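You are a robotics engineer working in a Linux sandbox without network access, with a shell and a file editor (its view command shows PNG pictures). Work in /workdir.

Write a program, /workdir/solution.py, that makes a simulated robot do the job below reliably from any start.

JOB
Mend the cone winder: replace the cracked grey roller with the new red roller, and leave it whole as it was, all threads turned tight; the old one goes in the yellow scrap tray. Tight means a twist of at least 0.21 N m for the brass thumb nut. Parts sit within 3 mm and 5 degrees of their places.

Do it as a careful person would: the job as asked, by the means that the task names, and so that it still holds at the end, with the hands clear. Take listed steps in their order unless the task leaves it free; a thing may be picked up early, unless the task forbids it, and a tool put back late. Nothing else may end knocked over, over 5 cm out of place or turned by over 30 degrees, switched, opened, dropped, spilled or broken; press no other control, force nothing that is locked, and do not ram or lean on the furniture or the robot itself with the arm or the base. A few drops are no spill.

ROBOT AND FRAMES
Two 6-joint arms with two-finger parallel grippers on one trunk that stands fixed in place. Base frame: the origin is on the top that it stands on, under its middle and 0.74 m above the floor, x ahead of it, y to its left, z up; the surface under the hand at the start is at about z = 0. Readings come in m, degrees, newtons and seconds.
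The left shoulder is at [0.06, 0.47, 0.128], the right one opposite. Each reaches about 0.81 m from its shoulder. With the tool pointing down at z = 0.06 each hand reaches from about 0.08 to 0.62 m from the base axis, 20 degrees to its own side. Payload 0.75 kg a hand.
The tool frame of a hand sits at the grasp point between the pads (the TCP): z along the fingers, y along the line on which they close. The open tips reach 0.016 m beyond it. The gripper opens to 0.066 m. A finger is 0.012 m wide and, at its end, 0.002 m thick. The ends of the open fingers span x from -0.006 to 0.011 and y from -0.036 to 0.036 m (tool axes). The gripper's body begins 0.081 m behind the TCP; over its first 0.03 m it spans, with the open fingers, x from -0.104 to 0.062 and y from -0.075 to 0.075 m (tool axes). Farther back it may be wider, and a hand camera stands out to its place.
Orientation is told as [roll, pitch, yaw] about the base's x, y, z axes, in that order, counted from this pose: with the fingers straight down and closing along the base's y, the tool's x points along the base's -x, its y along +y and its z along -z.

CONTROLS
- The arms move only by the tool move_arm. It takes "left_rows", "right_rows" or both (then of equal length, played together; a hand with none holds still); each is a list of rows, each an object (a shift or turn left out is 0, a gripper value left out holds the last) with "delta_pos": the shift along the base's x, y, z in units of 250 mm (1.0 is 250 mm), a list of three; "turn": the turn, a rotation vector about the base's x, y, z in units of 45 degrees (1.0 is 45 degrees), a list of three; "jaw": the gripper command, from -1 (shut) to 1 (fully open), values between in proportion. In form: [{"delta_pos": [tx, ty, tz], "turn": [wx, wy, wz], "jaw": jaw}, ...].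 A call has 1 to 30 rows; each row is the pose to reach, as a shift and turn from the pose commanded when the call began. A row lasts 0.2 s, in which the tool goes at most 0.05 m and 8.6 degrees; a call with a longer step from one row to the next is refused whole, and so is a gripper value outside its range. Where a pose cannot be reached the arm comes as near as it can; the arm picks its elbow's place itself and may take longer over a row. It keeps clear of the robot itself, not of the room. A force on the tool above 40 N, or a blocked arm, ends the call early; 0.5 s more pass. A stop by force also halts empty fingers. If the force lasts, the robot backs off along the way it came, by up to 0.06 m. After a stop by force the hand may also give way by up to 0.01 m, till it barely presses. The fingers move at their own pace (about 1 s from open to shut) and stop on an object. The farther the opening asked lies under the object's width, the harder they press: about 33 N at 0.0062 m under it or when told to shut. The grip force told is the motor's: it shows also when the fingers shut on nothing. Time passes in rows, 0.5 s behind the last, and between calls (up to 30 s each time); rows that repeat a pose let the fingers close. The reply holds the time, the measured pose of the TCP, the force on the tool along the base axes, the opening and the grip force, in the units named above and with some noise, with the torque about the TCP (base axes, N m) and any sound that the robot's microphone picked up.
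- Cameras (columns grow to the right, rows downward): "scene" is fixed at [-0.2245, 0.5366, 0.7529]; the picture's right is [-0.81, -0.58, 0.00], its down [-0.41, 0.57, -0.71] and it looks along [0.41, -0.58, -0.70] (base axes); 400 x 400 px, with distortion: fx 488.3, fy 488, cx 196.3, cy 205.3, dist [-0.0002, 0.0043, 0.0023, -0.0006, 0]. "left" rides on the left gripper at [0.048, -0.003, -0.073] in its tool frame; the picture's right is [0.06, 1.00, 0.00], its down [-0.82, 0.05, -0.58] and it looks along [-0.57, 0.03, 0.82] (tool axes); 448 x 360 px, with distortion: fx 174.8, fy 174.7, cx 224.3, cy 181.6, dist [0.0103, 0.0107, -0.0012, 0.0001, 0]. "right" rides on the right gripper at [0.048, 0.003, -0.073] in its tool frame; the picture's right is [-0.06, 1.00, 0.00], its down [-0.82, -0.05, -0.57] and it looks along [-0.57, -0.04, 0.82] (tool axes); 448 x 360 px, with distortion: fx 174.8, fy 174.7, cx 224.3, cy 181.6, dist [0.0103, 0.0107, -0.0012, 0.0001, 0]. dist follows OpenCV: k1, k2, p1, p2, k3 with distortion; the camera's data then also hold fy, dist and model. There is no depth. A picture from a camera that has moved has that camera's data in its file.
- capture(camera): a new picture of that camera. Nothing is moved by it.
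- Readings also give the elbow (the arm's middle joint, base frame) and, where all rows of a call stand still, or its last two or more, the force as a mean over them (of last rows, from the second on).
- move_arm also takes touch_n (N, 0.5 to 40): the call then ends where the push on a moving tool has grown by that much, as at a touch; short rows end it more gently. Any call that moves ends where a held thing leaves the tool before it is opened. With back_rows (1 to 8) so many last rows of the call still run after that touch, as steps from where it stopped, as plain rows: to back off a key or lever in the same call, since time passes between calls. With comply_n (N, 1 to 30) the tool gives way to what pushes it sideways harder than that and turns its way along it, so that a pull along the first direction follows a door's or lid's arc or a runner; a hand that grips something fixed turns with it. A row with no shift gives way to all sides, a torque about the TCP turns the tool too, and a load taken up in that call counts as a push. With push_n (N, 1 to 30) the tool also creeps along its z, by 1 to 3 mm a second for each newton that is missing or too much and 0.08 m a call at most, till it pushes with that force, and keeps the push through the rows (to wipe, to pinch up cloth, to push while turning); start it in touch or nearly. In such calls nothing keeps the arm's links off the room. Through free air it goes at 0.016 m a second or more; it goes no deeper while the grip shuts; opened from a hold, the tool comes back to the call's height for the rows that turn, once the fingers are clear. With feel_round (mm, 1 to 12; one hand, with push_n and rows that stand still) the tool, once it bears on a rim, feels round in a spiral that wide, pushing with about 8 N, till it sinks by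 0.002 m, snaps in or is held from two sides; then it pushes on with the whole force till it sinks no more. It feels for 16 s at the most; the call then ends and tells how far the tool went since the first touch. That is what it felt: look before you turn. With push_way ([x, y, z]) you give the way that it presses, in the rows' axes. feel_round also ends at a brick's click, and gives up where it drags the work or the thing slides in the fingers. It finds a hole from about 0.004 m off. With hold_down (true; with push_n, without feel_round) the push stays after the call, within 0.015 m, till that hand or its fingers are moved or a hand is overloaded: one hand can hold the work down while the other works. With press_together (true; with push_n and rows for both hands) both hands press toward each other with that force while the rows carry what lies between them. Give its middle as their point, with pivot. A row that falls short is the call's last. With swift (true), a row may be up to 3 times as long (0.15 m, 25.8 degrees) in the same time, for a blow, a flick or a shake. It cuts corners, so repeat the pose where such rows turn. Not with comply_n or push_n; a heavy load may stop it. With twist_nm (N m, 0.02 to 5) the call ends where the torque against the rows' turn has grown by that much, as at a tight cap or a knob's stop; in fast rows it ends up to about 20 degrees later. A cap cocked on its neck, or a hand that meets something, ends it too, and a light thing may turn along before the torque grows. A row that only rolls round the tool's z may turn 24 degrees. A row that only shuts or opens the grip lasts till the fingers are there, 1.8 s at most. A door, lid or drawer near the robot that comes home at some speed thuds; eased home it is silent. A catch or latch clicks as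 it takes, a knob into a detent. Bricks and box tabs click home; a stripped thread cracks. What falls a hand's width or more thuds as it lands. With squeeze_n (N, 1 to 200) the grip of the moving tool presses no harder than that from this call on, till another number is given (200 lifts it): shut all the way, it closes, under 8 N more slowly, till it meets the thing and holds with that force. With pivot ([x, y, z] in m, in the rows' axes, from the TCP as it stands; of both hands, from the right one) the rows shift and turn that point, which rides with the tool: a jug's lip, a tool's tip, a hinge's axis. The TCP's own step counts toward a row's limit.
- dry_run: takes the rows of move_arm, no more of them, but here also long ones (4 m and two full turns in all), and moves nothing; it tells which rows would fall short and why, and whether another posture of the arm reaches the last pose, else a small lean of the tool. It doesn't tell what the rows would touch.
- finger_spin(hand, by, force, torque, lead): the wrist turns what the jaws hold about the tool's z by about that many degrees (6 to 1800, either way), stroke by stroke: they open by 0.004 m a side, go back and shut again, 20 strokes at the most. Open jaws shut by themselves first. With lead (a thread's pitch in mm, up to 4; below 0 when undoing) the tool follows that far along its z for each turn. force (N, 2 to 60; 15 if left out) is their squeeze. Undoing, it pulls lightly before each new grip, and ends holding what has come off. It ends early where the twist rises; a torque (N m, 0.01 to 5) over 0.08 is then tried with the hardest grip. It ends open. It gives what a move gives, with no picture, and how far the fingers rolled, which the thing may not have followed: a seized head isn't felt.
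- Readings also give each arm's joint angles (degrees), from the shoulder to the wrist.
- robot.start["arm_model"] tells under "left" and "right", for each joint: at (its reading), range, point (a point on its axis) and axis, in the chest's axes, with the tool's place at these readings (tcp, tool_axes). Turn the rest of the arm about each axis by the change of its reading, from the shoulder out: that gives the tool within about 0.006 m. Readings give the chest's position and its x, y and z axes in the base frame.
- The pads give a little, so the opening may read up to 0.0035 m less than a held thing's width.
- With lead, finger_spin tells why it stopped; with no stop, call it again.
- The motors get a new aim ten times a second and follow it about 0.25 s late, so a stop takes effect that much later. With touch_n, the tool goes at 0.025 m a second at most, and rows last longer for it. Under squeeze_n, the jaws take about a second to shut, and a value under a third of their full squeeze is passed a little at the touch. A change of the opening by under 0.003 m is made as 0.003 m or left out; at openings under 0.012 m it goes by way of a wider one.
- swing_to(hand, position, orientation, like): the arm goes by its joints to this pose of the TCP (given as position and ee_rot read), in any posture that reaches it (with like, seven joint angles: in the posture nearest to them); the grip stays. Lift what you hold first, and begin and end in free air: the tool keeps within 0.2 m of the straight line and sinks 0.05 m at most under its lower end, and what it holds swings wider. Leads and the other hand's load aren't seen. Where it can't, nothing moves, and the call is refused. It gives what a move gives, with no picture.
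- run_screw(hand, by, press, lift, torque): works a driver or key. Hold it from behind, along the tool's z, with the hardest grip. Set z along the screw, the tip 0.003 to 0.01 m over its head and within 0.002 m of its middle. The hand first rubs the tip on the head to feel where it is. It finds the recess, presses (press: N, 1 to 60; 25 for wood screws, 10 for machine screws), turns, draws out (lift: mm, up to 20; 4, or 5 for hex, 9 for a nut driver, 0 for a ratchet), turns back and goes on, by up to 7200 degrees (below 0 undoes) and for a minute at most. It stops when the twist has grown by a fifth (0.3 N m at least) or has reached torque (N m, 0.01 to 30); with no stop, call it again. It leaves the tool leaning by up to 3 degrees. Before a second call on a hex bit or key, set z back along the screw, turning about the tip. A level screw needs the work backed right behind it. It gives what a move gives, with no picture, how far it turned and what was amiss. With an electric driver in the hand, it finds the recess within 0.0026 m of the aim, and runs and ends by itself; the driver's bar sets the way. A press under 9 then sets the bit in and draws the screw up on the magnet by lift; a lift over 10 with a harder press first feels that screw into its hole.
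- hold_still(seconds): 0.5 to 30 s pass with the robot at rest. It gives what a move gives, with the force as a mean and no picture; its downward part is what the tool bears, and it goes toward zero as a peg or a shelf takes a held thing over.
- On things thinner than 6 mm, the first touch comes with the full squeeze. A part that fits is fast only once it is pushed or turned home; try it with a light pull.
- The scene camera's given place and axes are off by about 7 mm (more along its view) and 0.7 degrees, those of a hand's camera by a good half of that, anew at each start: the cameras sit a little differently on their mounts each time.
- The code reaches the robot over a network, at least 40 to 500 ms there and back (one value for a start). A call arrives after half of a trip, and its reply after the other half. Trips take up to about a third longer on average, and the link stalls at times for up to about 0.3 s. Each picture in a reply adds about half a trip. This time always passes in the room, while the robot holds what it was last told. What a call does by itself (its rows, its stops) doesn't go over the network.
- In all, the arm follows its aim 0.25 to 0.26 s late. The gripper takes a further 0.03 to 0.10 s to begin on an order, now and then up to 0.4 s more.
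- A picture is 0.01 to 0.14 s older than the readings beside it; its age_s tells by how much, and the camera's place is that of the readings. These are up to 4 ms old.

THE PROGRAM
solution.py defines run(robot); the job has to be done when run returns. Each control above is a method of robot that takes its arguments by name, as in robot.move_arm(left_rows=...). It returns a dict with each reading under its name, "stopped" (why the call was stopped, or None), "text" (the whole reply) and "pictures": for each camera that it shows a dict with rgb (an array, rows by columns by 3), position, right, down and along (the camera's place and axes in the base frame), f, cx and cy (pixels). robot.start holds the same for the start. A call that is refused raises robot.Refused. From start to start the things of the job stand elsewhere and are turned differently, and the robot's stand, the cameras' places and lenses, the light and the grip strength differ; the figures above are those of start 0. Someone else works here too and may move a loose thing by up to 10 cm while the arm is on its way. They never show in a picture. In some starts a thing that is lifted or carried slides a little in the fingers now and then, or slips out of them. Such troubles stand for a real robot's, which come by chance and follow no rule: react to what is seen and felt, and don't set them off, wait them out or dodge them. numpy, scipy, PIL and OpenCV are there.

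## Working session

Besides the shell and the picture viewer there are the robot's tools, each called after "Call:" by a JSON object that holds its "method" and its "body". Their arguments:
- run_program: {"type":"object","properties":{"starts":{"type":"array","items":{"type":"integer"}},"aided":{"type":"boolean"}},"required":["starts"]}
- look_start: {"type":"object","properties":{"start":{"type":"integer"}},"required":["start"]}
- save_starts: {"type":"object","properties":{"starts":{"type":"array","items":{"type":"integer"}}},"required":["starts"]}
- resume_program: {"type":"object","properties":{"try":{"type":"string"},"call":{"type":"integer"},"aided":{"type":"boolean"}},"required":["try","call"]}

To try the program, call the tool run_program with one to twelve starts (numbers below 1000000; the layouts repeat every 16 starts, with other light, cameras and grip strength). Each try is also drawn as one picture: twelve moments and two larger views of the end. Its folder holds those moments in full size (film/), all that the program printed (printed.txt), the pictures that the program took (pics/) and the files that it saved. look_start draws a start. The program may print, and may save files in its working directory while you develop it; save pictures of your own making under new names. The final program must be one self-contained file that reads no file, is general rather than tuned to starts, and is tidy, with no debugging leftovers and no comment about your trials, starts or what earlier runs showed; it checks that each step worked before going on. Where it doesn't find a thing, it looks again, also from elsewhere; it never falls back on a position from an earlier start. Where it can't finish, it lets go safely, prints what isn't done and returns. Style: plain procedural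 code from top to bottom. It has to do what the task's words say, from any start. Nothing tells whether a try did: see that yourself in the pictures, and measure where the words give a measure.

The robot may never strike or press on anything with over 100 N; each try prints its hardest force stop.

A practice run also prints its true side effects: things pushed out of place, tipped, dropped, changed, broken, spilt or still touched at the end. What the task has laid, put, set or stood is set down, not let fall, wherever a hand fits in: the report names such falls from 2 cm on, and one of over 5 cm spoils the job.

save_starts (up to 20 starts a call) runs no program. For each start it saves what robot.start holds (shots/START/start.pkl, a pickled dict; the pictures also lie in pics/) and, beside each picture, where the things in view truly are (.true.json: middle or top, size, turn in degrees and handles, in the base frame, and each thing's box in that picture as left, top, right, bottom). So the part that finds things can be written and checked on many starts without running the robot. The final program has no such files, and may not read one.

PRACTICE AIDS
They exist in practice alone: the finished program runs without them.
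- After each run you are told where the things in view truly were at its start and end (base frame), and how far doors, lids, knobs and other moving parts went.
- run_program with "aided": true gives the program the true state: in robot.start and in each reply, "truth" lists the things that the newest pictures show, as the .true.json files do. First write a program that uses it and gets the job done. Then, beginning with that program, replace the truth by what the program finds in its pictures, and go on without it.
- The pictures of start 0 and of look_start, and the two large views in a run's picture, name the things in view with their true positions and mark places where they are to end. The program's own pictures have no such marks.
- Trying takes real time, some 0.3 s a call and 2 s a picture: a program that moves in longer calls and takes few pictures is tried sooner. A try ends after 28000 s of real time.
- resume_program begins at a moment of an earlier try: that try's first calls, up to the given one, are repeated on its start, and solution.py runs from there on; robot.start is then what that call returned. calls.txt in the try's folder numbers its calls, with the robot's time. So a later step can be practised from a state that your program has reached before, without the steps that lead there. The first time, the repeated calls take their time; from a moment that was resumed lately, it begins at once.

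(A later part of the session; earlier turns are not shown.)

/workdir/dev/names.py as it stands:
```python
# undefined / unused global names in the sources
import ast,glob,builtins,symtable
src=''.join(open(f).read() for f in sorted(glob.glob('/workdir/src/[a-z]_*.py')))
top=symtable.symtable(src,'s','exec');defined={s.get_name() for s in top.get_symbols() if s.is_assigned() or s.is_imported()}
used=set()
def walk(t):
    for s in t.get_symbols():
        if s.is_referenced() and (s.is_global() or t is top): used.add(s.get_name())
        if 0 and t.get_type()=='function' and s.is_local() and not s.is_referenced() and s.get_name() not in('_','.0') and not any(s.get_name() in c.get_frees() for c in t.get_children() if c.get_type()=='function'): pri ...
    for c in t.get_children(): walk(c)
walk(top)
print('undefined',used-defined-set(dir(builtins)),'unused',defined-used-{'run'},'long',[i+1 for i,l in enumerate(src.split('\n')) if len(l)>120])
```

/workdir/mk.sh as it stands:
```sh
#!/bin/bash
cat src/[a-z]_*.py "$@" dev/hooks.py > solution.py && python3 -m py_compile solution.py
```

View /workdir/pics/m.png

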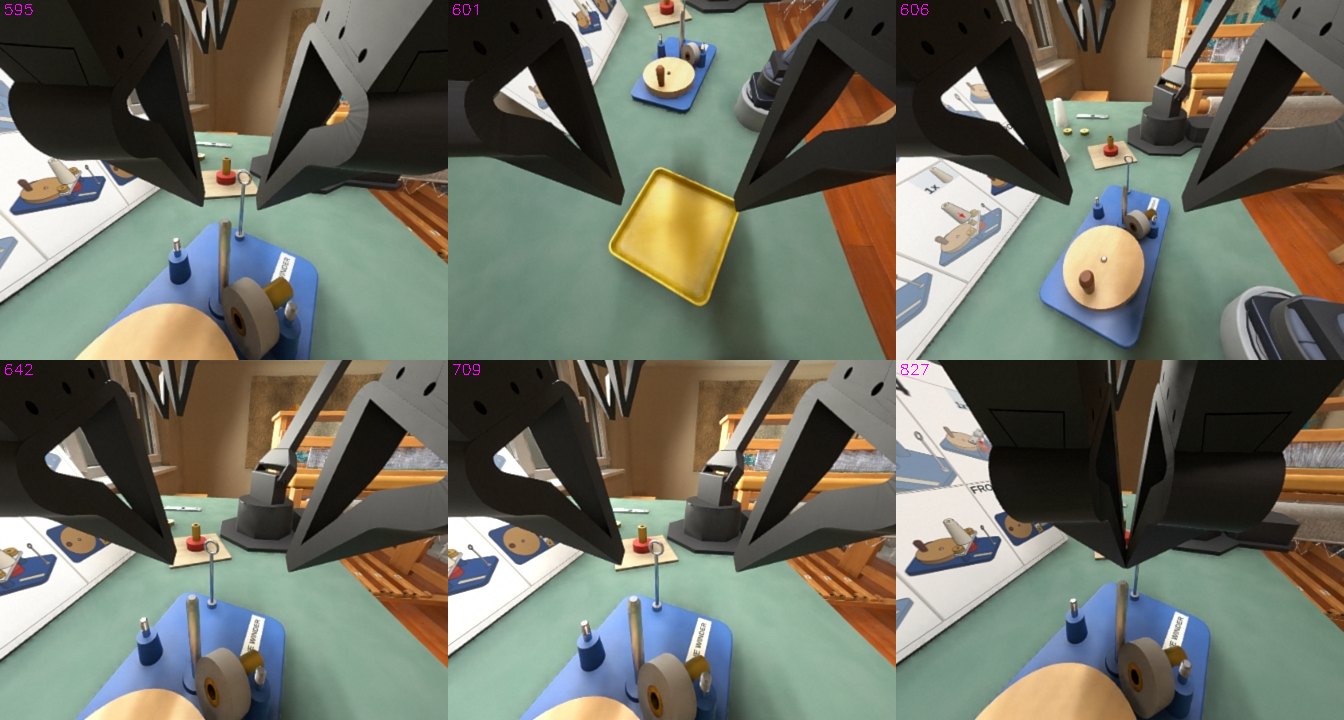

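```bash
cd /workdir && ./mk.sh && python3 dev/names.py
```

```text
undefined set() unused set() long []
```

Call:
{"method": "run_program", "body": {"starts": [124,125,126,127,128,129,130,131,132,133,134,135]}}

```text
start 124: the program ran to its end; ended at 2464 s after 1171 calls; force stops 0; side effects: none; picture: runs/087_start124/film.png
truly, at the start (base frame, m): blue winder base middle [0.173, 0.006, 0.052], turned -122.0 degrees; crank wheel middle [0.197, 0.045, 0.043], turned -122.0 degrees; new red roller middle [0.123, -0.224, 0.03], turned -84.0 degrees; bridge bar middle [0.159, -0.017, 0.044], turned -122.0 degrees; cream winding core middle [0.159, -0.017, 0.099], turned -122.0 degrees; brass thumb nut middle [0.119, 0.008, 0.055], turned -122.0 degrees; brass thumb nut middle [0.199, -0.042, 0.055], turned -122.0 degrees; cracked grey roller middle [0.159, -0.017, 0.042], turned -122.0 degrees; scrap top [0.12, 0.257, 0.004], turned -123.0 degrees; cone winder leaflet middle [0.439, -0.065, 0.133], turned -91.0 degrees; spares board middle [0.123, -0.224, 0.003], turned -84.0 degrees; yellow scrap tray middle [0.12, 0.257, 0.013], turned -123.0 degrees
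truly, at the end (base frame, m): blue winder base middle [0.173, 0.001, 0.052], turned -122.0 degrees; crank wheel middle [0.197, 0.039, 0.043], turned -121.0 degrees; new red roller middle [0.158, -0.023, 0.042], turned -121.0 degrees; bridge bar middle [0.158, -0.023, 0.044], turned -122.0 degrees; cream winding core middle [0.159, -0.023, 0.099], turned -122.0 degrees; brass thumb nut middle [0.118, 0.002, 0.055], turned 102.0 degrees; brass thumb nut middle [0.198, -0.048, 0.055], turned 102.0 degrees; cracked grey roller middle [0.119, 0.258, 0.028], turned -26.0 degrees; scrap top [0.12, 0.257, 0.004], turned -123.0 degrees; yellow scrap tray middle [0.12, 0.257, 0.013], turned -123.0 degrees; blue towel middle [0.29, 0.566, 0.026], its own corners [[0.234, 0.48, 0.009], [0.267, 0.535, 0.001], [0.325, 0.65, 0.001], [0.23, 0.53, 0.014]], 16% lying open; spares board middle [0.123, -0.224, 0.003], turned -84.0 degrees; cone winder leaflet middle [0.439, -0.065, 0.133], turned -91.0 degrees
The far nut is tight: the wrist read 0.43 N m.
The near nut is tight: the wrist read 0.40 N m.
The winder is mended.
cpu 29.8 calls 1171 pics 144

start 125: the program ran to its end; ended at 2227 s after 1084 calls; force stops 0; side effects: none; picture: runs/087_start125/film.png
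truly, at the start (base frame, m): blue winder base middle [0.184, -0.122, 0.052], turned -89.0 degrees; crank wheel middle [0.183, -0.077, 0.043], turned -89.0 degrees; new red roller middle [0.16, -0.335, 0.03], turned -55.0 degrees; bridge bar middle [0.184, -0.149, 0.044], turned -89.0 degrees; cream winding core middle [0.184, -0.149, 0.099], turned -89.0 degrees; brass thumb nut middle [0.137, -0.15, 0.055], turned -89.0 degrees; brass thumb nut middle [0.231, -0.148, 0.055], turned -89.0 degrees; cracked grey roller middle [0.184, -0.149, 0.042], turned -89.0 degrees; scrap top [0.104, 0.218, 0.004], turned -130.0 degrees; blue towel middle [0.29, 0.466, 0.026], its own corners [[0.234, 0.38, 0.009], [0.267, 0.435, 0.001], [0.325, 0.55, 0.001], [0.23, 0.43, 0.014]], 16% lying open; spares board middle [0.16, -0.335, 0.003], turned -55.0 degrees; cone winder leaflet middle [0.417, -0.056, 0.133], turned -94.0 degrees
truly, at the end (base frame, m): blue winder base middle [0.183, -0.123, 0.052], turned -89.0 degrees; crank wheel middle [0.183, -0.078, 0.043], turned -89.0 degrees; new red roller middle [0.184, -0.15, 0.042], turned -67.0 degrees; bridge bar middle [0.184, -0.151, 0.044], turned -89.0 degrees; cream winding core middle [0.184, -0.15, 0.099], turned -89.0 degrees; brass thumb nut middle [0.137, -0.151, 0.055], turned 132.0 degrees; brass thumb nut middle [0.231, -0.149, 0.055], turned 137.0 degrees; cracked grey roller middle [0.102, 0.217, 0.028], turned -5.0 degrees; scrap top [0.105, 0.217, 0.004], turned -130.0 degrees; blue towel middle [0.29, 0.466, 0.026], its own corners [[0.234, 0.38, 0.009], [0.267, 0.435, 0.001], [0.325, 0.55, 0.001], [0.23, 0.43, 0.014]], 16% lying open; spares board middle [0.16, -0.335, 0.003], turned -55.0 degrees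; yellow scrap tray middle [0.105, 0.217, 0.013], turned -130.0 degrees; cone winder leaflet middle [0.417, -0.056, 0.133], turned -94.0 degrees
 541   !! move_arm t=1149.9 stopped=stopped in row 5 (right hand): the held thing left the tool; the commanded pose is now the measured one stopped in
 541   XX go_over: the red roller slipped
Trouble: the red roller slipped.
The far nut is tight: the wrist read 0.44 N m.
 853   !! move_arm t=1755.8 stopped=stopped in row 6 (right hand): the held thing left the tool; the commanded pose is now the measured one stopped in
 853   XX take_from_table: the near nut slipped
Trouble: the near nut slipped.
The near nut is tight: the wrist read 0.48 N m.
The winder is mended.
cpu 35.3 calls 1084 pics 141

start 126: the program ran to its end; ended at 2323 s after 1061 calls; force stops 0; side effects: none; picture: runs/087_start126/film.png
truly, at the start (base frame, m): blue winder base middle [0.181, -0.075, 0.052], turned -99.0 degrees; crank wheel middle [0.189, -0.03, 0.043], turned -99.0 degrees; new red roller middle [0.18, -0.326, 0.03], turned -70.0 degrees; bridge bar middle [0.177, -0.102, 0.044], turned -99.0 degrees; cream winding core middle [0.177, -0.102, 0.099], turned -99.0 degrees; brass thumb nut middle [0.131, -0.094, 0.055], turned -99.0 degrees; brass thumb nut middle [0.223, -0.109, 0.055], turned -99.0 degrees; cracked grey roller middle [0.177, -0.102, 0.042], turned -99.0 degrees; scrap top [0.106, 0.243, 0.004], turned -111.0 degrees; blue towel middle [0.29, 0.516, 0.026], its own corners [[0.234, 0.43, 0.009], [0.267, 0.485, 0.001], [0.325, 0.6, 0.001], [0.23, 0.48, 0.014]], 16% lying open; spares board middle [0.18, -0.326, 0.003], turned -70.0 degrees; cone winder leaflet middle [0.422, 0.007, 0.133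], turned -80.0 degrees; yellow scrap tray middle [0.106, 0.243, 0.013], turned -111.0 degrees
truly, at the end (base frame, m): blue winder base middle [0.181, -0.08, 0.052], turned -100.0 degrees; crank wheel middle [0.189, -0.036, 0.043], turned -100.0 degrees; new red roller middle [0.176, -0.107, 0.042], turned -78.0 degrees; bridge bar middle [0.176, -0.107, 0.044], turned -100.0 degrees; cream winding core middle [0.177, -0.107, 0.099], turned -103.0 degrees; brass thumb nut middle [0.13, -0.099, 0.055], turned 124.0 degrees; brass thumb nut middle [0.222, -0.115, 0.055], turned 76.0 degrees; cracked grey roller middle [0.104, 0.244, 0.028], turned -10.0 degrees; scrap top [0.106, 0.243, 0.004], turned -111.0 degrees; spares board middle [0.18, -0.326, 0.003], turned -70.0 degrees; blue towel middle [0.29, 0.516, 0.026], its own corners [[0.234, 0.43, 0.009], [0.267, 0.485, 0.001], [0.325, 0.6, 0.001], [0.23, 0.48, 0.014]], 16% lying open; yellow scrap tray middle [0.106, 0.243, 0.013], turned -111.0 degrees; cone winder leaflet middle [0.422, 0.007, 0.133], turned -80.0 degrees
The far nut is tight: the wrist read 0.44 N m.
The near nut is tight: the wrist read 0.51 N m.
The winder is mended.
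cpu 28.1 calls 1061 pics 137

start 127: the program ran to its end; ended at 2045 s after 1085 calls; force stops 0; side effects: none; picture: runs/087_start127/film.png
truly, at the start (base frame, m): blue winder base middle [0.185, -0.104, 0.052], turned -96.0 degrees; crank wheel middle [0.19, -0.059, 0.043], turned -96.0 degrees; new red roller middle [0.219, -0.371, 0.03], turned -101.0 degrees; bridge bar middle [0.182, -0.131, 0.044], turned -96.0 degrees; cream winding core middle [0.182, -0.131, 0.099], turned -96.0 degrees; brass thumb nut middle [0.135, -0.126, 0.055], turned -96.0 degrees; brass thumb nut middle [0.228, -0.136, 0.055], turned -96.0 degrees; cracked grey roller middle [0.182, -0.131, 0.042], turned -96.0 degrees; scrap top [0.218, 0.229, 0.004], turned -74.0 degrees; blue towel middle [0.29, 0.466, 0.026], its own corners [[0.234, 0.38, 0.009], [0.267, 0.435, 0.001], [0.325, 0.55, 0.001], [0.23, 0.43, 0.014]], 16% lying open; spares board middle [0.219, -0.371, 0.003], turned -101.0 degrees; cone winder leaflet middle [0.417, -0.104, 0.133], turned -92.0 degrees; yellow scrap tray middle [0.218, 0.229, 0.013], turned -74.0 degrees
truly, at the end (base frame, m): blue winder base middle [0.184, -0.108, 0.052], turned -98.0 degrees; crank wheel middle [0.191, -0.063, 0.043], turned -98.0 degrees; new red roller middle [0.18, -0.135, 0.042], turned -111.0 degrees; bridge bar middle [0.181, -0.135, 0.044], turned -98.0 degrees; cream winding core middle [0.181, -0.136, 0.099], turned -98.0 degrees; brass thumb nut middle [0.134, -0.129, 0.055], turned 31.0 degrees; brass thumb nut middle [0.227, -0.141, 0.055], turned 101.0 degrees; cracked grey roller middle [0.216, 0.227, 0.028], turned 13.0 degrees; scrap top [0.218, 0.229, 0.004],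 turned -74.0 degrees; spares board middle [0.219, -0.371, 0.003], turned -101.0 degrees; blue towel middle [0.29, 0.466, 0.026], its own corners [[0.234, 0.38, 0.009], [0.267, 0.435, 0.001], [0.325, 0.55, 0.001], [0.23, 0.43, 0.014]], 16% lying open; yellow scrap tray middle [0.218, 0.229, 0.013], turned -74.0 degrees; cone winder leaflet middle [0.417, -0.104, 0.133], turned -92.0 degrees
The far nut is tight: the wrist read 0.44 N m.
The near nut is tight: the wrist read 0.54 N m.
The winder is mended.
cpu 28.6 calls 1085 pics 136

start 128: the program ran to its end; ended at 2139 s after 1116 calls; force stops 0; side effects: none; picture: runs/087_start128/film.png
truly, at the start (base frame, m): blue winder base middle [0.163, 0.037, 0.052], turned -79.0 degrees; crank wheel middle [0.155, 0.082, 0.043], turned -79.0 degrees; new red roller middle [0.213, -0.262, 0.03], turned -116.0 degrees; bridge bar middle [0.169, 0.01, 0.044], turned -79.0 degrees; cream winding core middle [0.169, 0.01, 0.099], turned -79.0 degrees; brass thumb nut middle [0.122, 0.002, 0.055], turned -79.0 degrees; brass thumb nut middle [0.215, 0.019, 0.055], turned -79.0 degrees; cracked grey roller middle [0.169, 0.01, 0.042], turned -79.0 degrees; scrap top [0.159, 0.291, 0.004], turned -92.0 degrees; cone winder leaflet middle [0.43, -0.08, 0.133], turned -85.0 degrees; spares board middle [0.213, -0.262, 0.003], turned -116.0 degrees; yellow scrap tray middle [0.159, 0.291, 0.013], turned -92.0 degrees
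truly, at the end (base frame, m): blue winder base middle [0.163, 0.037, 0.052], turned -79.0 degrees; crank wheel middle [0.155, 0.081, 0.043], turned -79.0 degrees; new red roller middle [0.168, 0.009, 0.042], turned -102.0 degrees; bridge bar middle [0.168, 0.009, 0.044], turned -79.0 degrees; cream winding core middle [0.168, 0.01, 0.099], turned -79.0 degrees; brass thumb nut middle [0.122, 0.001, 0.055], turned 145.0 degrees; brass thumb nut middle [0.214, 0.018, 0.055], turned 146.0 degrees; cracked grey roller middle [0.159, 0.29, 0.028], turned 29.0 degrees; scrap top [0.159, 0.291, 0.004], turned -92.0 degrees; yellow scrap tray middle [0.159, 0.291, 0.013], turned -92.0 degrees; spares board middle [0.212, -0.262, 0.003], turned -116.0 degrees; blue towel middle [0.29, 0.566, 0.026], its own corners [[0.234, 0.48, 0.009], [0.267, 0.535, 0.001], [0.325, 0.65, 0.001], [0.23, 0.53, 0.014]], 16% lying open; cone winder leaflet middle [0.43, -0.08, 0.133], turned -85.0 degrees
The far nut is tight: the wrist read 0.45 N m.
The near nut is tight: the wrist read 0.48 N m.
The winder is mended.
cpu 28.9 calls 1116 pics 137

start 129: the program ran to its end; ended at 2341 s after 1118 calls; force stops 0; side effects: none; picture: runs/087_start129/film.png
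truly, at the start (base frame, m): blue winder base middle [0.139, -0.036, 0.052], turned -95.0 degrees; crank wheel middle [0.143, 0.009, 0.043], turned -95.0 degrees; new red roller middle [0.174, -0.286, 0.03], turned -99.0 degrees; bridge bar middle [0.136, -0.064, 0.044], turned -95.0 degrees; cream winding core middle [0.136, -0.064, 0.099], turned -95.0 degrees; brass thumb nut middle [0.089, -0.06, 0.055], turned -95.0 degrees; brass thumb nut middle [0.183, -0.068, 0.055], turned -95.0 degrees; cracked grey roller middle [0.136, -0.064, 0.042], turned -95.0 degrees; scrap top [0.175, 0.286, 0.004], turned -82.0 degrees; cone winder leaflet middle [0.43, -0.048, 0.133], turned -100.0 degrees; spares board middle [0.174, -0.286, 0.003], turned -99.0 degrees; yellow scrap tray middle [0.175, 0.286, 0.013], turned -82.0 degrees
truly, at the end (base frame, m): blue winder base middle [0.138, -0.041, 0.052], turned -96.0 degrees; crank wheel middle [0.143, 0.004, 0.043], turned -96.0 degrees; new red roller middle [0.136, -0.068, 0.042], turned -106.0 degrees; bridge bar middle [0.135, -0.068, 0.044], turned -96.0 degrees; cream winding core middle [0.135, -0.068, 0.099], turned -95.0 degrees; brass thumb nut middle [0.089, -0.063, 0.055], turned 113.0 degrees; brass thumb nut middle [0.182, -0.073, 0.055], turned 130.0 degrees; cracked grey roller middle [0.174, 0.287, 0.028], turned 20.0 degrees; scrap top [0.175, 0.286, 0.004], turned -82.0 degrees; yellow scrap tray middle [0.175, 0.286, 0.013], turned -82.0 degrees; spares board middle [0.174, -0.287, 0.003], turned -99.0 degrees; blue towel middle [0.29, 0.516, 0.026], its own corners [[0.234, 0.43, 0.009], [0.267, 0.485, 0.001], [0.325, 0.6, 0.001], [0.23, 0.48, 0.014]], 16% lying open; cone winder leaflet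 middle [0.43, -0.048, 0.133], turned -100.0 degrees
The far nut is tight: the wrist read 0.50 N m.
The near nut is tight: the wrist read 0.51 N m.
The winder is mended.
cpu 29.0 calls 1118 pics 141

start 130: the program ran to its end; ended at 2378 s after 1141 calls; force stops 0; side effects: none; picture: runs/087_start130/film.png
truly, at the start (base frame, m): blue winder base middle [0.175, -0.07, 0.052], turned -71.0 degrees; crank wheel middle [0.161, -0.028, 0.043], turned -71.0 degrees; bridge bar middle [0.184, -0.096, 0.044], turned -71.0 degrees; cream winding core middle [0.184, -0.096, 0.099], turned -71.0 degrees; brass thumb nut middle [0.139, -0.112, 0.055], turned -71.0 degrees; brass thumb nut middle [0.228, -0.081, 0.055], turned -71.0 degrees; cracked grey roller middle [0.184, -0.096, 0.042], turned -71.0 degrees; scrap top [0.104, 0.259, 0.004], turned -129.0 degrees; blue towel middle [0.29, 0.516, 0.026], its own corners [[0.234, 0.43, 0.009], [0.267, 0.485, 0.001], [0.325, 0.6, 0.001], [0.23, 0.48, 0.014]], 16% lying open; spares board middle [0.112, -0.291, 0.003], turned -78.0 degrees; cone winder leaflet middle [0.434, -0.06, 0.133], turned -84.0 degrees
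truly, at the end (base frame, m): blue winder base middle [0.174, -0.073, 0.052], turned -71.0 degrees; crank wheel middle [0.16, -0.03, 0.043], turned -71.0 degrees; new red roller middle [0.183, -0.099, 0.042], turned -57.0 degrees; bridge bar middle [0.183, -0.099, 0.044], turned -71.0 degrees; cream winding core middle [0.183, -0.099, 0.099], turned -71.0 degrees; brass thumb nut middle [0.139, -0.114, 0.055], turned 147.0 degrees; brass thumb nut middle [0.228, -0.084, 0.055], turned 96.0 degrees; cracked grey roller middle [0.103, 0.26, 0.028], turned 18.0 degrees; scrap top [0.104, 0.259, 0.004], turned -129.0 degrees; blue towel middle [0.29, 0.516, 0.026], its own corners [[0.234, 0.43, 0.009], [0.267, 0.485, 0.001], [0.325, 0.6, 0.001], [0.23, 0.48, 0.014]], 16% lying open; spares board middle [0.112, -0.291, 0.003], turned -78.0 degrees; yellow scrap tray middle [0.104, 0.259, 0.013], turned -129.0 degrees; cone winder leaflet middle [0.434, -0.06, 0.133], turned -84.0 degrees
The far nut is tight: the wrist read 0.42 N m.
The near nut is tight: the wrist read 0.41 N m.
The winder is mended.
cpu 29.1 calls 1141 pics 145

start 131: the program ran to its end; ended at 2118 s after 1083 calls; force stops 0; side effects: none; picture: runs/087_start131/film.png
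truly, at the start (base frame, m): blue winder base middle [0.145, -0.065, 0.052], turned -83.0 degrees; crank wheel middle [0.139, -0.02, 0.043], turned -83.0 degrees; new red roller middle [0.142, -0.283, 0.03], turned -106.0 degrees; bridge bar middle [0.148, -0.092, 0.044], turned -83.0 degrees; cream winding core middle [0.148, -0.092, 0.099], turned -83.0 degrees; brass thumb nut middle [0.102, -0.098, 0.055], turned -83.0 degrees; brass thumb nut middle [0.195, -0.086, 0.055], turned -83.0 degrees; cracked grey roller middle [0.148, -0.092, 0.042], turned -83.0 degrees; scrap top [0.11, 0.284, 0.004], turned -77.0 degrees; cone winder leaflet middle [0.427, 0.015, 0.133], turned -81.0 degrees; spares board middle [0.142, -0.283, 0.003], turned -106.0 degrees; yellow scrap tray middle [0.11, 0.284, 0.013], turned -77.0 degrees
truly, at the end (base frame, m): blue winder base middle [0.144, -0.068, 0.052], turned -84.0 degrees; crank wheel middle [0.14, -0.023, 0.043], turned -84.0 degrees; new red roller middle [0.148, -0.096, 0.042], turned -101.0 degrees; bridge bar middle [0.147, -0.096, 0.044], turned -84.0 degrees; cream winding core middle [0.148, -0.096, 0.099], turned -84.0 degrees; brass thumb nut middle [0.101, -0.101, 0.055], turned 114.0 degrees; brass thumb nut middle [0.194, -0.09, 0.055], turned 127.0 degrees; cracked grey roller middle [0.109, 0.286, 0.028], turned 12.0 degrees; scrap top [0.11, 0.284, 0.004], turned -77.0 degrees; blue towel middle [0.29, 0.516, 0.026], its own corners [[0.234, 0.43, 0.009], [0.267, 0.485, 0.001], [0.325, 0.6, 0.001], [0.23, 0.48, 0.014]], 16% lying open; spares board middle [0.142, -0.282, 0.003], turned -106.0 degrees; yellow scrap tray middle [0.11, 0.284, 0.013], turned -77.0 degrees; cone winder leaflet middle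 [0.427, 0.015, 0.133], turned -81.0 degrees
The far nut is tight: the wrist read 0.39 N m.
The near nut is tight: the wrist read 0.44 N m.
The winder is mended.
cpu 28.0 calls 1083 pics 139

start 132: the program ran to its end; ended at 2222 s after 1212 calls; force stops 0; side effects: none; picture: runs/087_start132/film.png
truly, at the start (base frame, m): blue winder base middle [0.18, 0.004, 0.052], turned -93.0 degrees; crank wheel middle [0.182, 0.049, 0.043], turned -93.0 degrees; new red roller middle [0.122, -0.272, 0.03], turned -127.0 degrees; bridge bar middle [0.178, -0.024, 0.044], turned -93.0 degrees; cream winding core middle [0.178, -0.024, 0.099], turned -93.0 degrees; brass thumb nut middle [0.131, -0.021, 0.055], turned -93.0 degrees; brass thumb nut middle [0.225, -0.026, 0.055], turned -93.0 degrees; cracked grey roller middle [0.178, -0.024, 0.042], turned -93.0 degrees; scrap top [0.156, 0.265, 0.004], turned -122.0 degrees; cone winder leaflet middle [0.438, -0.067, 0.133], turned -99.0 degrees; yellow scrap tray middle [0.156, 0.265, 0.013], turned -122.0 degrees; spares board middle [0.122, -0.272, 0.003], turned -127.0 degrees
truly, at the end (base frame, m): blue winder base middle [0.179, 0.002, 0.052], turned -94.0 degrees; crank wheel middle [0.183, 0.046, 0.043], turned -94.0 degrees; new red roller middle [0.177, -0.026, 0.042], turned -130.0 degrees; bridge bar middle [0.177, -0.026, 0.044], turned -94.0 degrees; cream winding core middle [0.177, -0.025, 0.099], turned -94.0 degrees; brass thumb nut middle [0.13, -0.023, 0.055], turned 127.0 degrees; brass thumb nut middle [0.224, -0.029, 0.055], turned 69.0 degrees; cracked grey roller middle [0.157, 0.266, 0.028], turned 6.0 degrees; scrap top [0.156, 0.265, 0.004], turned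 -122.0 degrees; yellow scrap tray middle [0.156, 0.265, 0.013], turned -122.0 degrees; spares board middle [0.121, -0.272, 0.003], turned -127.0 degrees; blue towel middle [0.29, 0.566, 0.026], its own corners [[0.234, 0.48, 0.009], [0.267, 0.535, 0.001], [0.325, 0.65, 0.001], [0.23, 0.53, 0.014]], 16% lying open; cone winder leaflet middle [0.438, -0.067, 0.133], turned -99.0 degrees
The far nut is tight: the wrist read 0.51 N m.
The near nut is tight: the wrist read 0.46 N m.
The winder is mended.
cpu 30.6 calls 1212 pics 153

start 133: the program ran to its end; ended at 2171 s after 1051 calls; force stops 0; side effects: none; picture: runs/087_start133/film.png
truly, at the start (base frame, m): blue winder base middle [0.158, 0.001, 0.052], turned -75.0 degrees; crank wheel middle [0.146, 0.045, 0.043], turned -75.0 degrees; new red roller middle [0.165, -0.223, 0.03], turned -112.0 degrees; bridge bar middle [0.165, -0.025, 0.044], turned -75.0 degrees; cream winding core middle [0.165, -0.025, 0.099], turned -75.0 degrees; brass thumb nut middle [0.119, -0.037, 0.055], turned -75.0 degrees; brass thumb nut middle [0.21, -0.013, 0.055], turned -75.0 degrees; cracked grey roller middle [0.165, -0.025, 0.042], turned -75.0 degrees; scrap top [0.123, 0.271, 0.004], turned -84.0 degrees; cone winder leaflet middle [0.416, -0.078, 0.133], turned -78.0 degrees; spares board middle [0.165, -0.223, 0.003], turned -112.0 degrees; yellow scrap tray middle [0.123, 0.271, 0.013], turned -84.0 degrees
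truly, at the end (base frame, m): blue winder base middle [0.157, -0.001, 0.052], turned -76.0 degrees; crank wheel middle [0.147, 0.043, 0.043], turned -76.0 degrees; new red roller middle [0.164, -0.028, 0.042], turned -98.0 degrees; bridge bar middle [0.163, -0.028, 0.044], turned -76.0 degrees; cream winding core middle [0.164, -0.027, 0.099], turned -71.0 degrees; brass thumb nut middle [0.118, -0.039, 0.055], turned 148.0 degrees; brass thumb nut middle [0.21, -0.017, 0.055], turned 149.0 degrees; cracked grey roller middle [0.121, 0.271, 0.028], turned 21.0 degrees; scrap top [0.123, 0.271, 0.004], turned -84.0 degrees; yellow scrap tray middle [0.123, 0.271, 0.013], turned -84.0 degrees; spares board middle [0.164, -0.223, 0.003], turned -112.0 degrees; cone winder leaflet middle [0.416, -0.078, 0.133], turned -78.0 degrees
The far nut is tight: the wrist read 0.41 N m.
The near nut is tight: the wrist read 0.43 N m.
The winder is mended.
cpu 28.2 calls 1051 pics 133

start 134: the program ran to its end; ended at 2155 s after 1155 calls; force stops 0; side effects: none; picture: runs/087_start134/film.png
truly, at the start (base frame, m): blue winder base middle [0.145, -0.085, 0.052], turned -82.0 degrees; crank wheel middle [0.139, -0.04, 0.043], turned -82.0 degrees; new red roller middle [0.038, -0.288, 0.03], turned -92.0 degrees; bridge bar middle [0.149, -0.112, 0.044], turned -82.0 degrees; cream winding core middle [0.149, -0.112, 0.099], turned -82.0 degrees; brass thumb nut middle [0.102, -0.118, 0.055], turned -82.0 degrees; brass thumb nut middle [0.195, -0.106, 0.055], turned -82.0 degrees; cracked grey roller middle [0.149, -0.112, 0.042], turned -82.0 degrees; scrap top [0.039, 0.25, 0.004], turned -85.0 degrees; blue towel middle [0.24, 0.516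, 0.026], its own corners [[0.184, 0.43, 0.009], [0.217, 0.485, 0.001], [0.275, 0.6, 0.001], [0.18, 0.48, 0.014]], 16% lying open; cone winder leaflet middle [0.373, -0.115, 0.133], turned -87.0 degrees; spares board middle [0.038, -0.288, 0.003], turned -92.0 degrees
truly, at the end (base frame, m): blue winder base middle [0.142, -0.092, 0.052], turned -84.0 degrees; crank wheel middle [0.138, -0.047, 0.043], turned -85.0 degrees; new red roller middle [0.144, -0.12, 0.042], turned -85.0 degrees; bridge bar middle [0.145, -0.119, 0.044], turned -84.0 degrees; cream winding core middle [0.144, -0.119, 0.099], turned -85.0 degrees; brass thumb nut middle [0.098, -0.124, 0.055], turned 142.0 degrees; brass thumb nut middle [0.191, -0.115, 0.055], turned 141.0 degrees; cracked grey roller middle [0.038, 0.252, 0.028], turned -7.0 degrees; scrap top [0.039, 0.249, 0.004], turned -85.0 degrees; blue towel middle [0.24, 0.516, 0.026], its own corners [[0.184, 0.43, 0.009], [0.217, 0.485, 0.001], [0.275, 0.6, 0.001], [0.18, 0.48, 0.014]], 16% lying open; spares board middle [0.037, -0.288, 0.003], turned -92.0 degrees; yellow scrap tray middle [0.039, 0.249, 0.013], turned -85.0 degrees; cone winder leaflet middle [0.373, -0.115, 0.133], turned -87.0 degrees
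 503    !! move_arm t=979.0 stopped=stopped in row 7 (left hand): the held thing left the tool; the commanded pose is now the measured one stopped in 
 503    XX draw_off: the grey roller slipped
Trouble: the grey roller slipped.
 538    !! move_arm t=1040.3 stopped=stopped in row 5 (left hand): the held thing left the tool; the commanded pose is now the measured one stopped in
 538    XX draw_off: the grey roller slipped
Trouble: the grey roller slipped.
The far nut is tight: the wrist read 0.43 N m.
The near nut is tight: the wrist read 0.46 N m.
The winder is mended.
cpu 29.8 calls 1155 pics 155

start 135: the program ran to its end; ended at 2438 s after 1134 calls; force stops 0; side effects: none; picture: runs/087_start135/film.png
truly, at the start (base frame, m): blue winder base middle [0.169, -0.115, 0.052], turned -109.0 degrees; crank wheel middle [0.184, -0.072, 0.043], turned -109.0 degrees; new red roller middle [0.204, -0.368, 0.03], turned -69.0 degrees; bridge bar middle [0.16, -0.141, 0.044], turned -109.0 degrees; cream winding core middle [0.16, -0.141, 0.099], turned -109.0 degrees; brass thumb nut middle [0.116, -0.125, 0.055], turned -109.0 degrees; brass thumb nut middle [0.205, -0.156, 0.055], turned -109.0 degrees; cracked grey roller middle [0.16, -0.141, 0.042], turned -109.0 degrees; blue towel middle [0.29, 0.466, 0.026], its own corners [[0.234, 0.38, 0.009], [0.267, 0.435, 0.001], [0.325, 0.55, 0.001], [0.23, 0.43, 0.014]], 16% lying open; spares board middle [0.204, -0.368, 0.003], turned -69.0 degrees; cone winder leaflet middle [0.435, -0.155, 0.133], turned -97.0 degrees; yellow scrap tray middle [0.158, 0.228, 0.013], turned -114.0 degrees
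truly, at the end (base frame, m): blue winder base middle [0.169, -0.116, 0.052], turned -109.0 degrees; crank wheel middle [0.183, -0.073, 0.043], turned -109.0 degrees; new red roller middle [0.16, -0.142, 0.042], turned -87.0 degrees; bridge bar middle [0.161, -0.141, 0.044], turned -109.0 degrees; cream winding core middle [0.16, -0.142, 0.099], turned -171.0 degrees; brass thumb nut middle [0.115, -0.127, 0.055], turned 160.0 degrees; brass thumb nut middle [0.204, -0.157, 0.055], turned 116.0 degrees; cracked grey roller middle [0.157, 0.23, 0.028], turned -2.0 degrees; scrap top [0.158, 0.228, 0.004], turned -114.0 degrees; spares board middle [0.204, -0.368, 0.003], turned -69.0 degrees; blue towel middle [0.29, 0.466, 0.026], its own corners [[0.234, 0.38, 0.009], [0.267, 0.435, 0.001], [0.325, 0.55, 0.001], [0.23, 0.43, 0.014]], 16% lying open; yellow scrap tray middle [0.158, 0.228, 0.013], turned -114.0 degrees; cone winder leaflet middle [0.435, -0.155, 0.133], turned -97.0 degrees
The far nut is tight: the wrist read 0.52 N m.
The near nut is tight: the wrist read 0.42 N m.
The winder is mended.
cpu 29.3 calls 1134 pics 145
```

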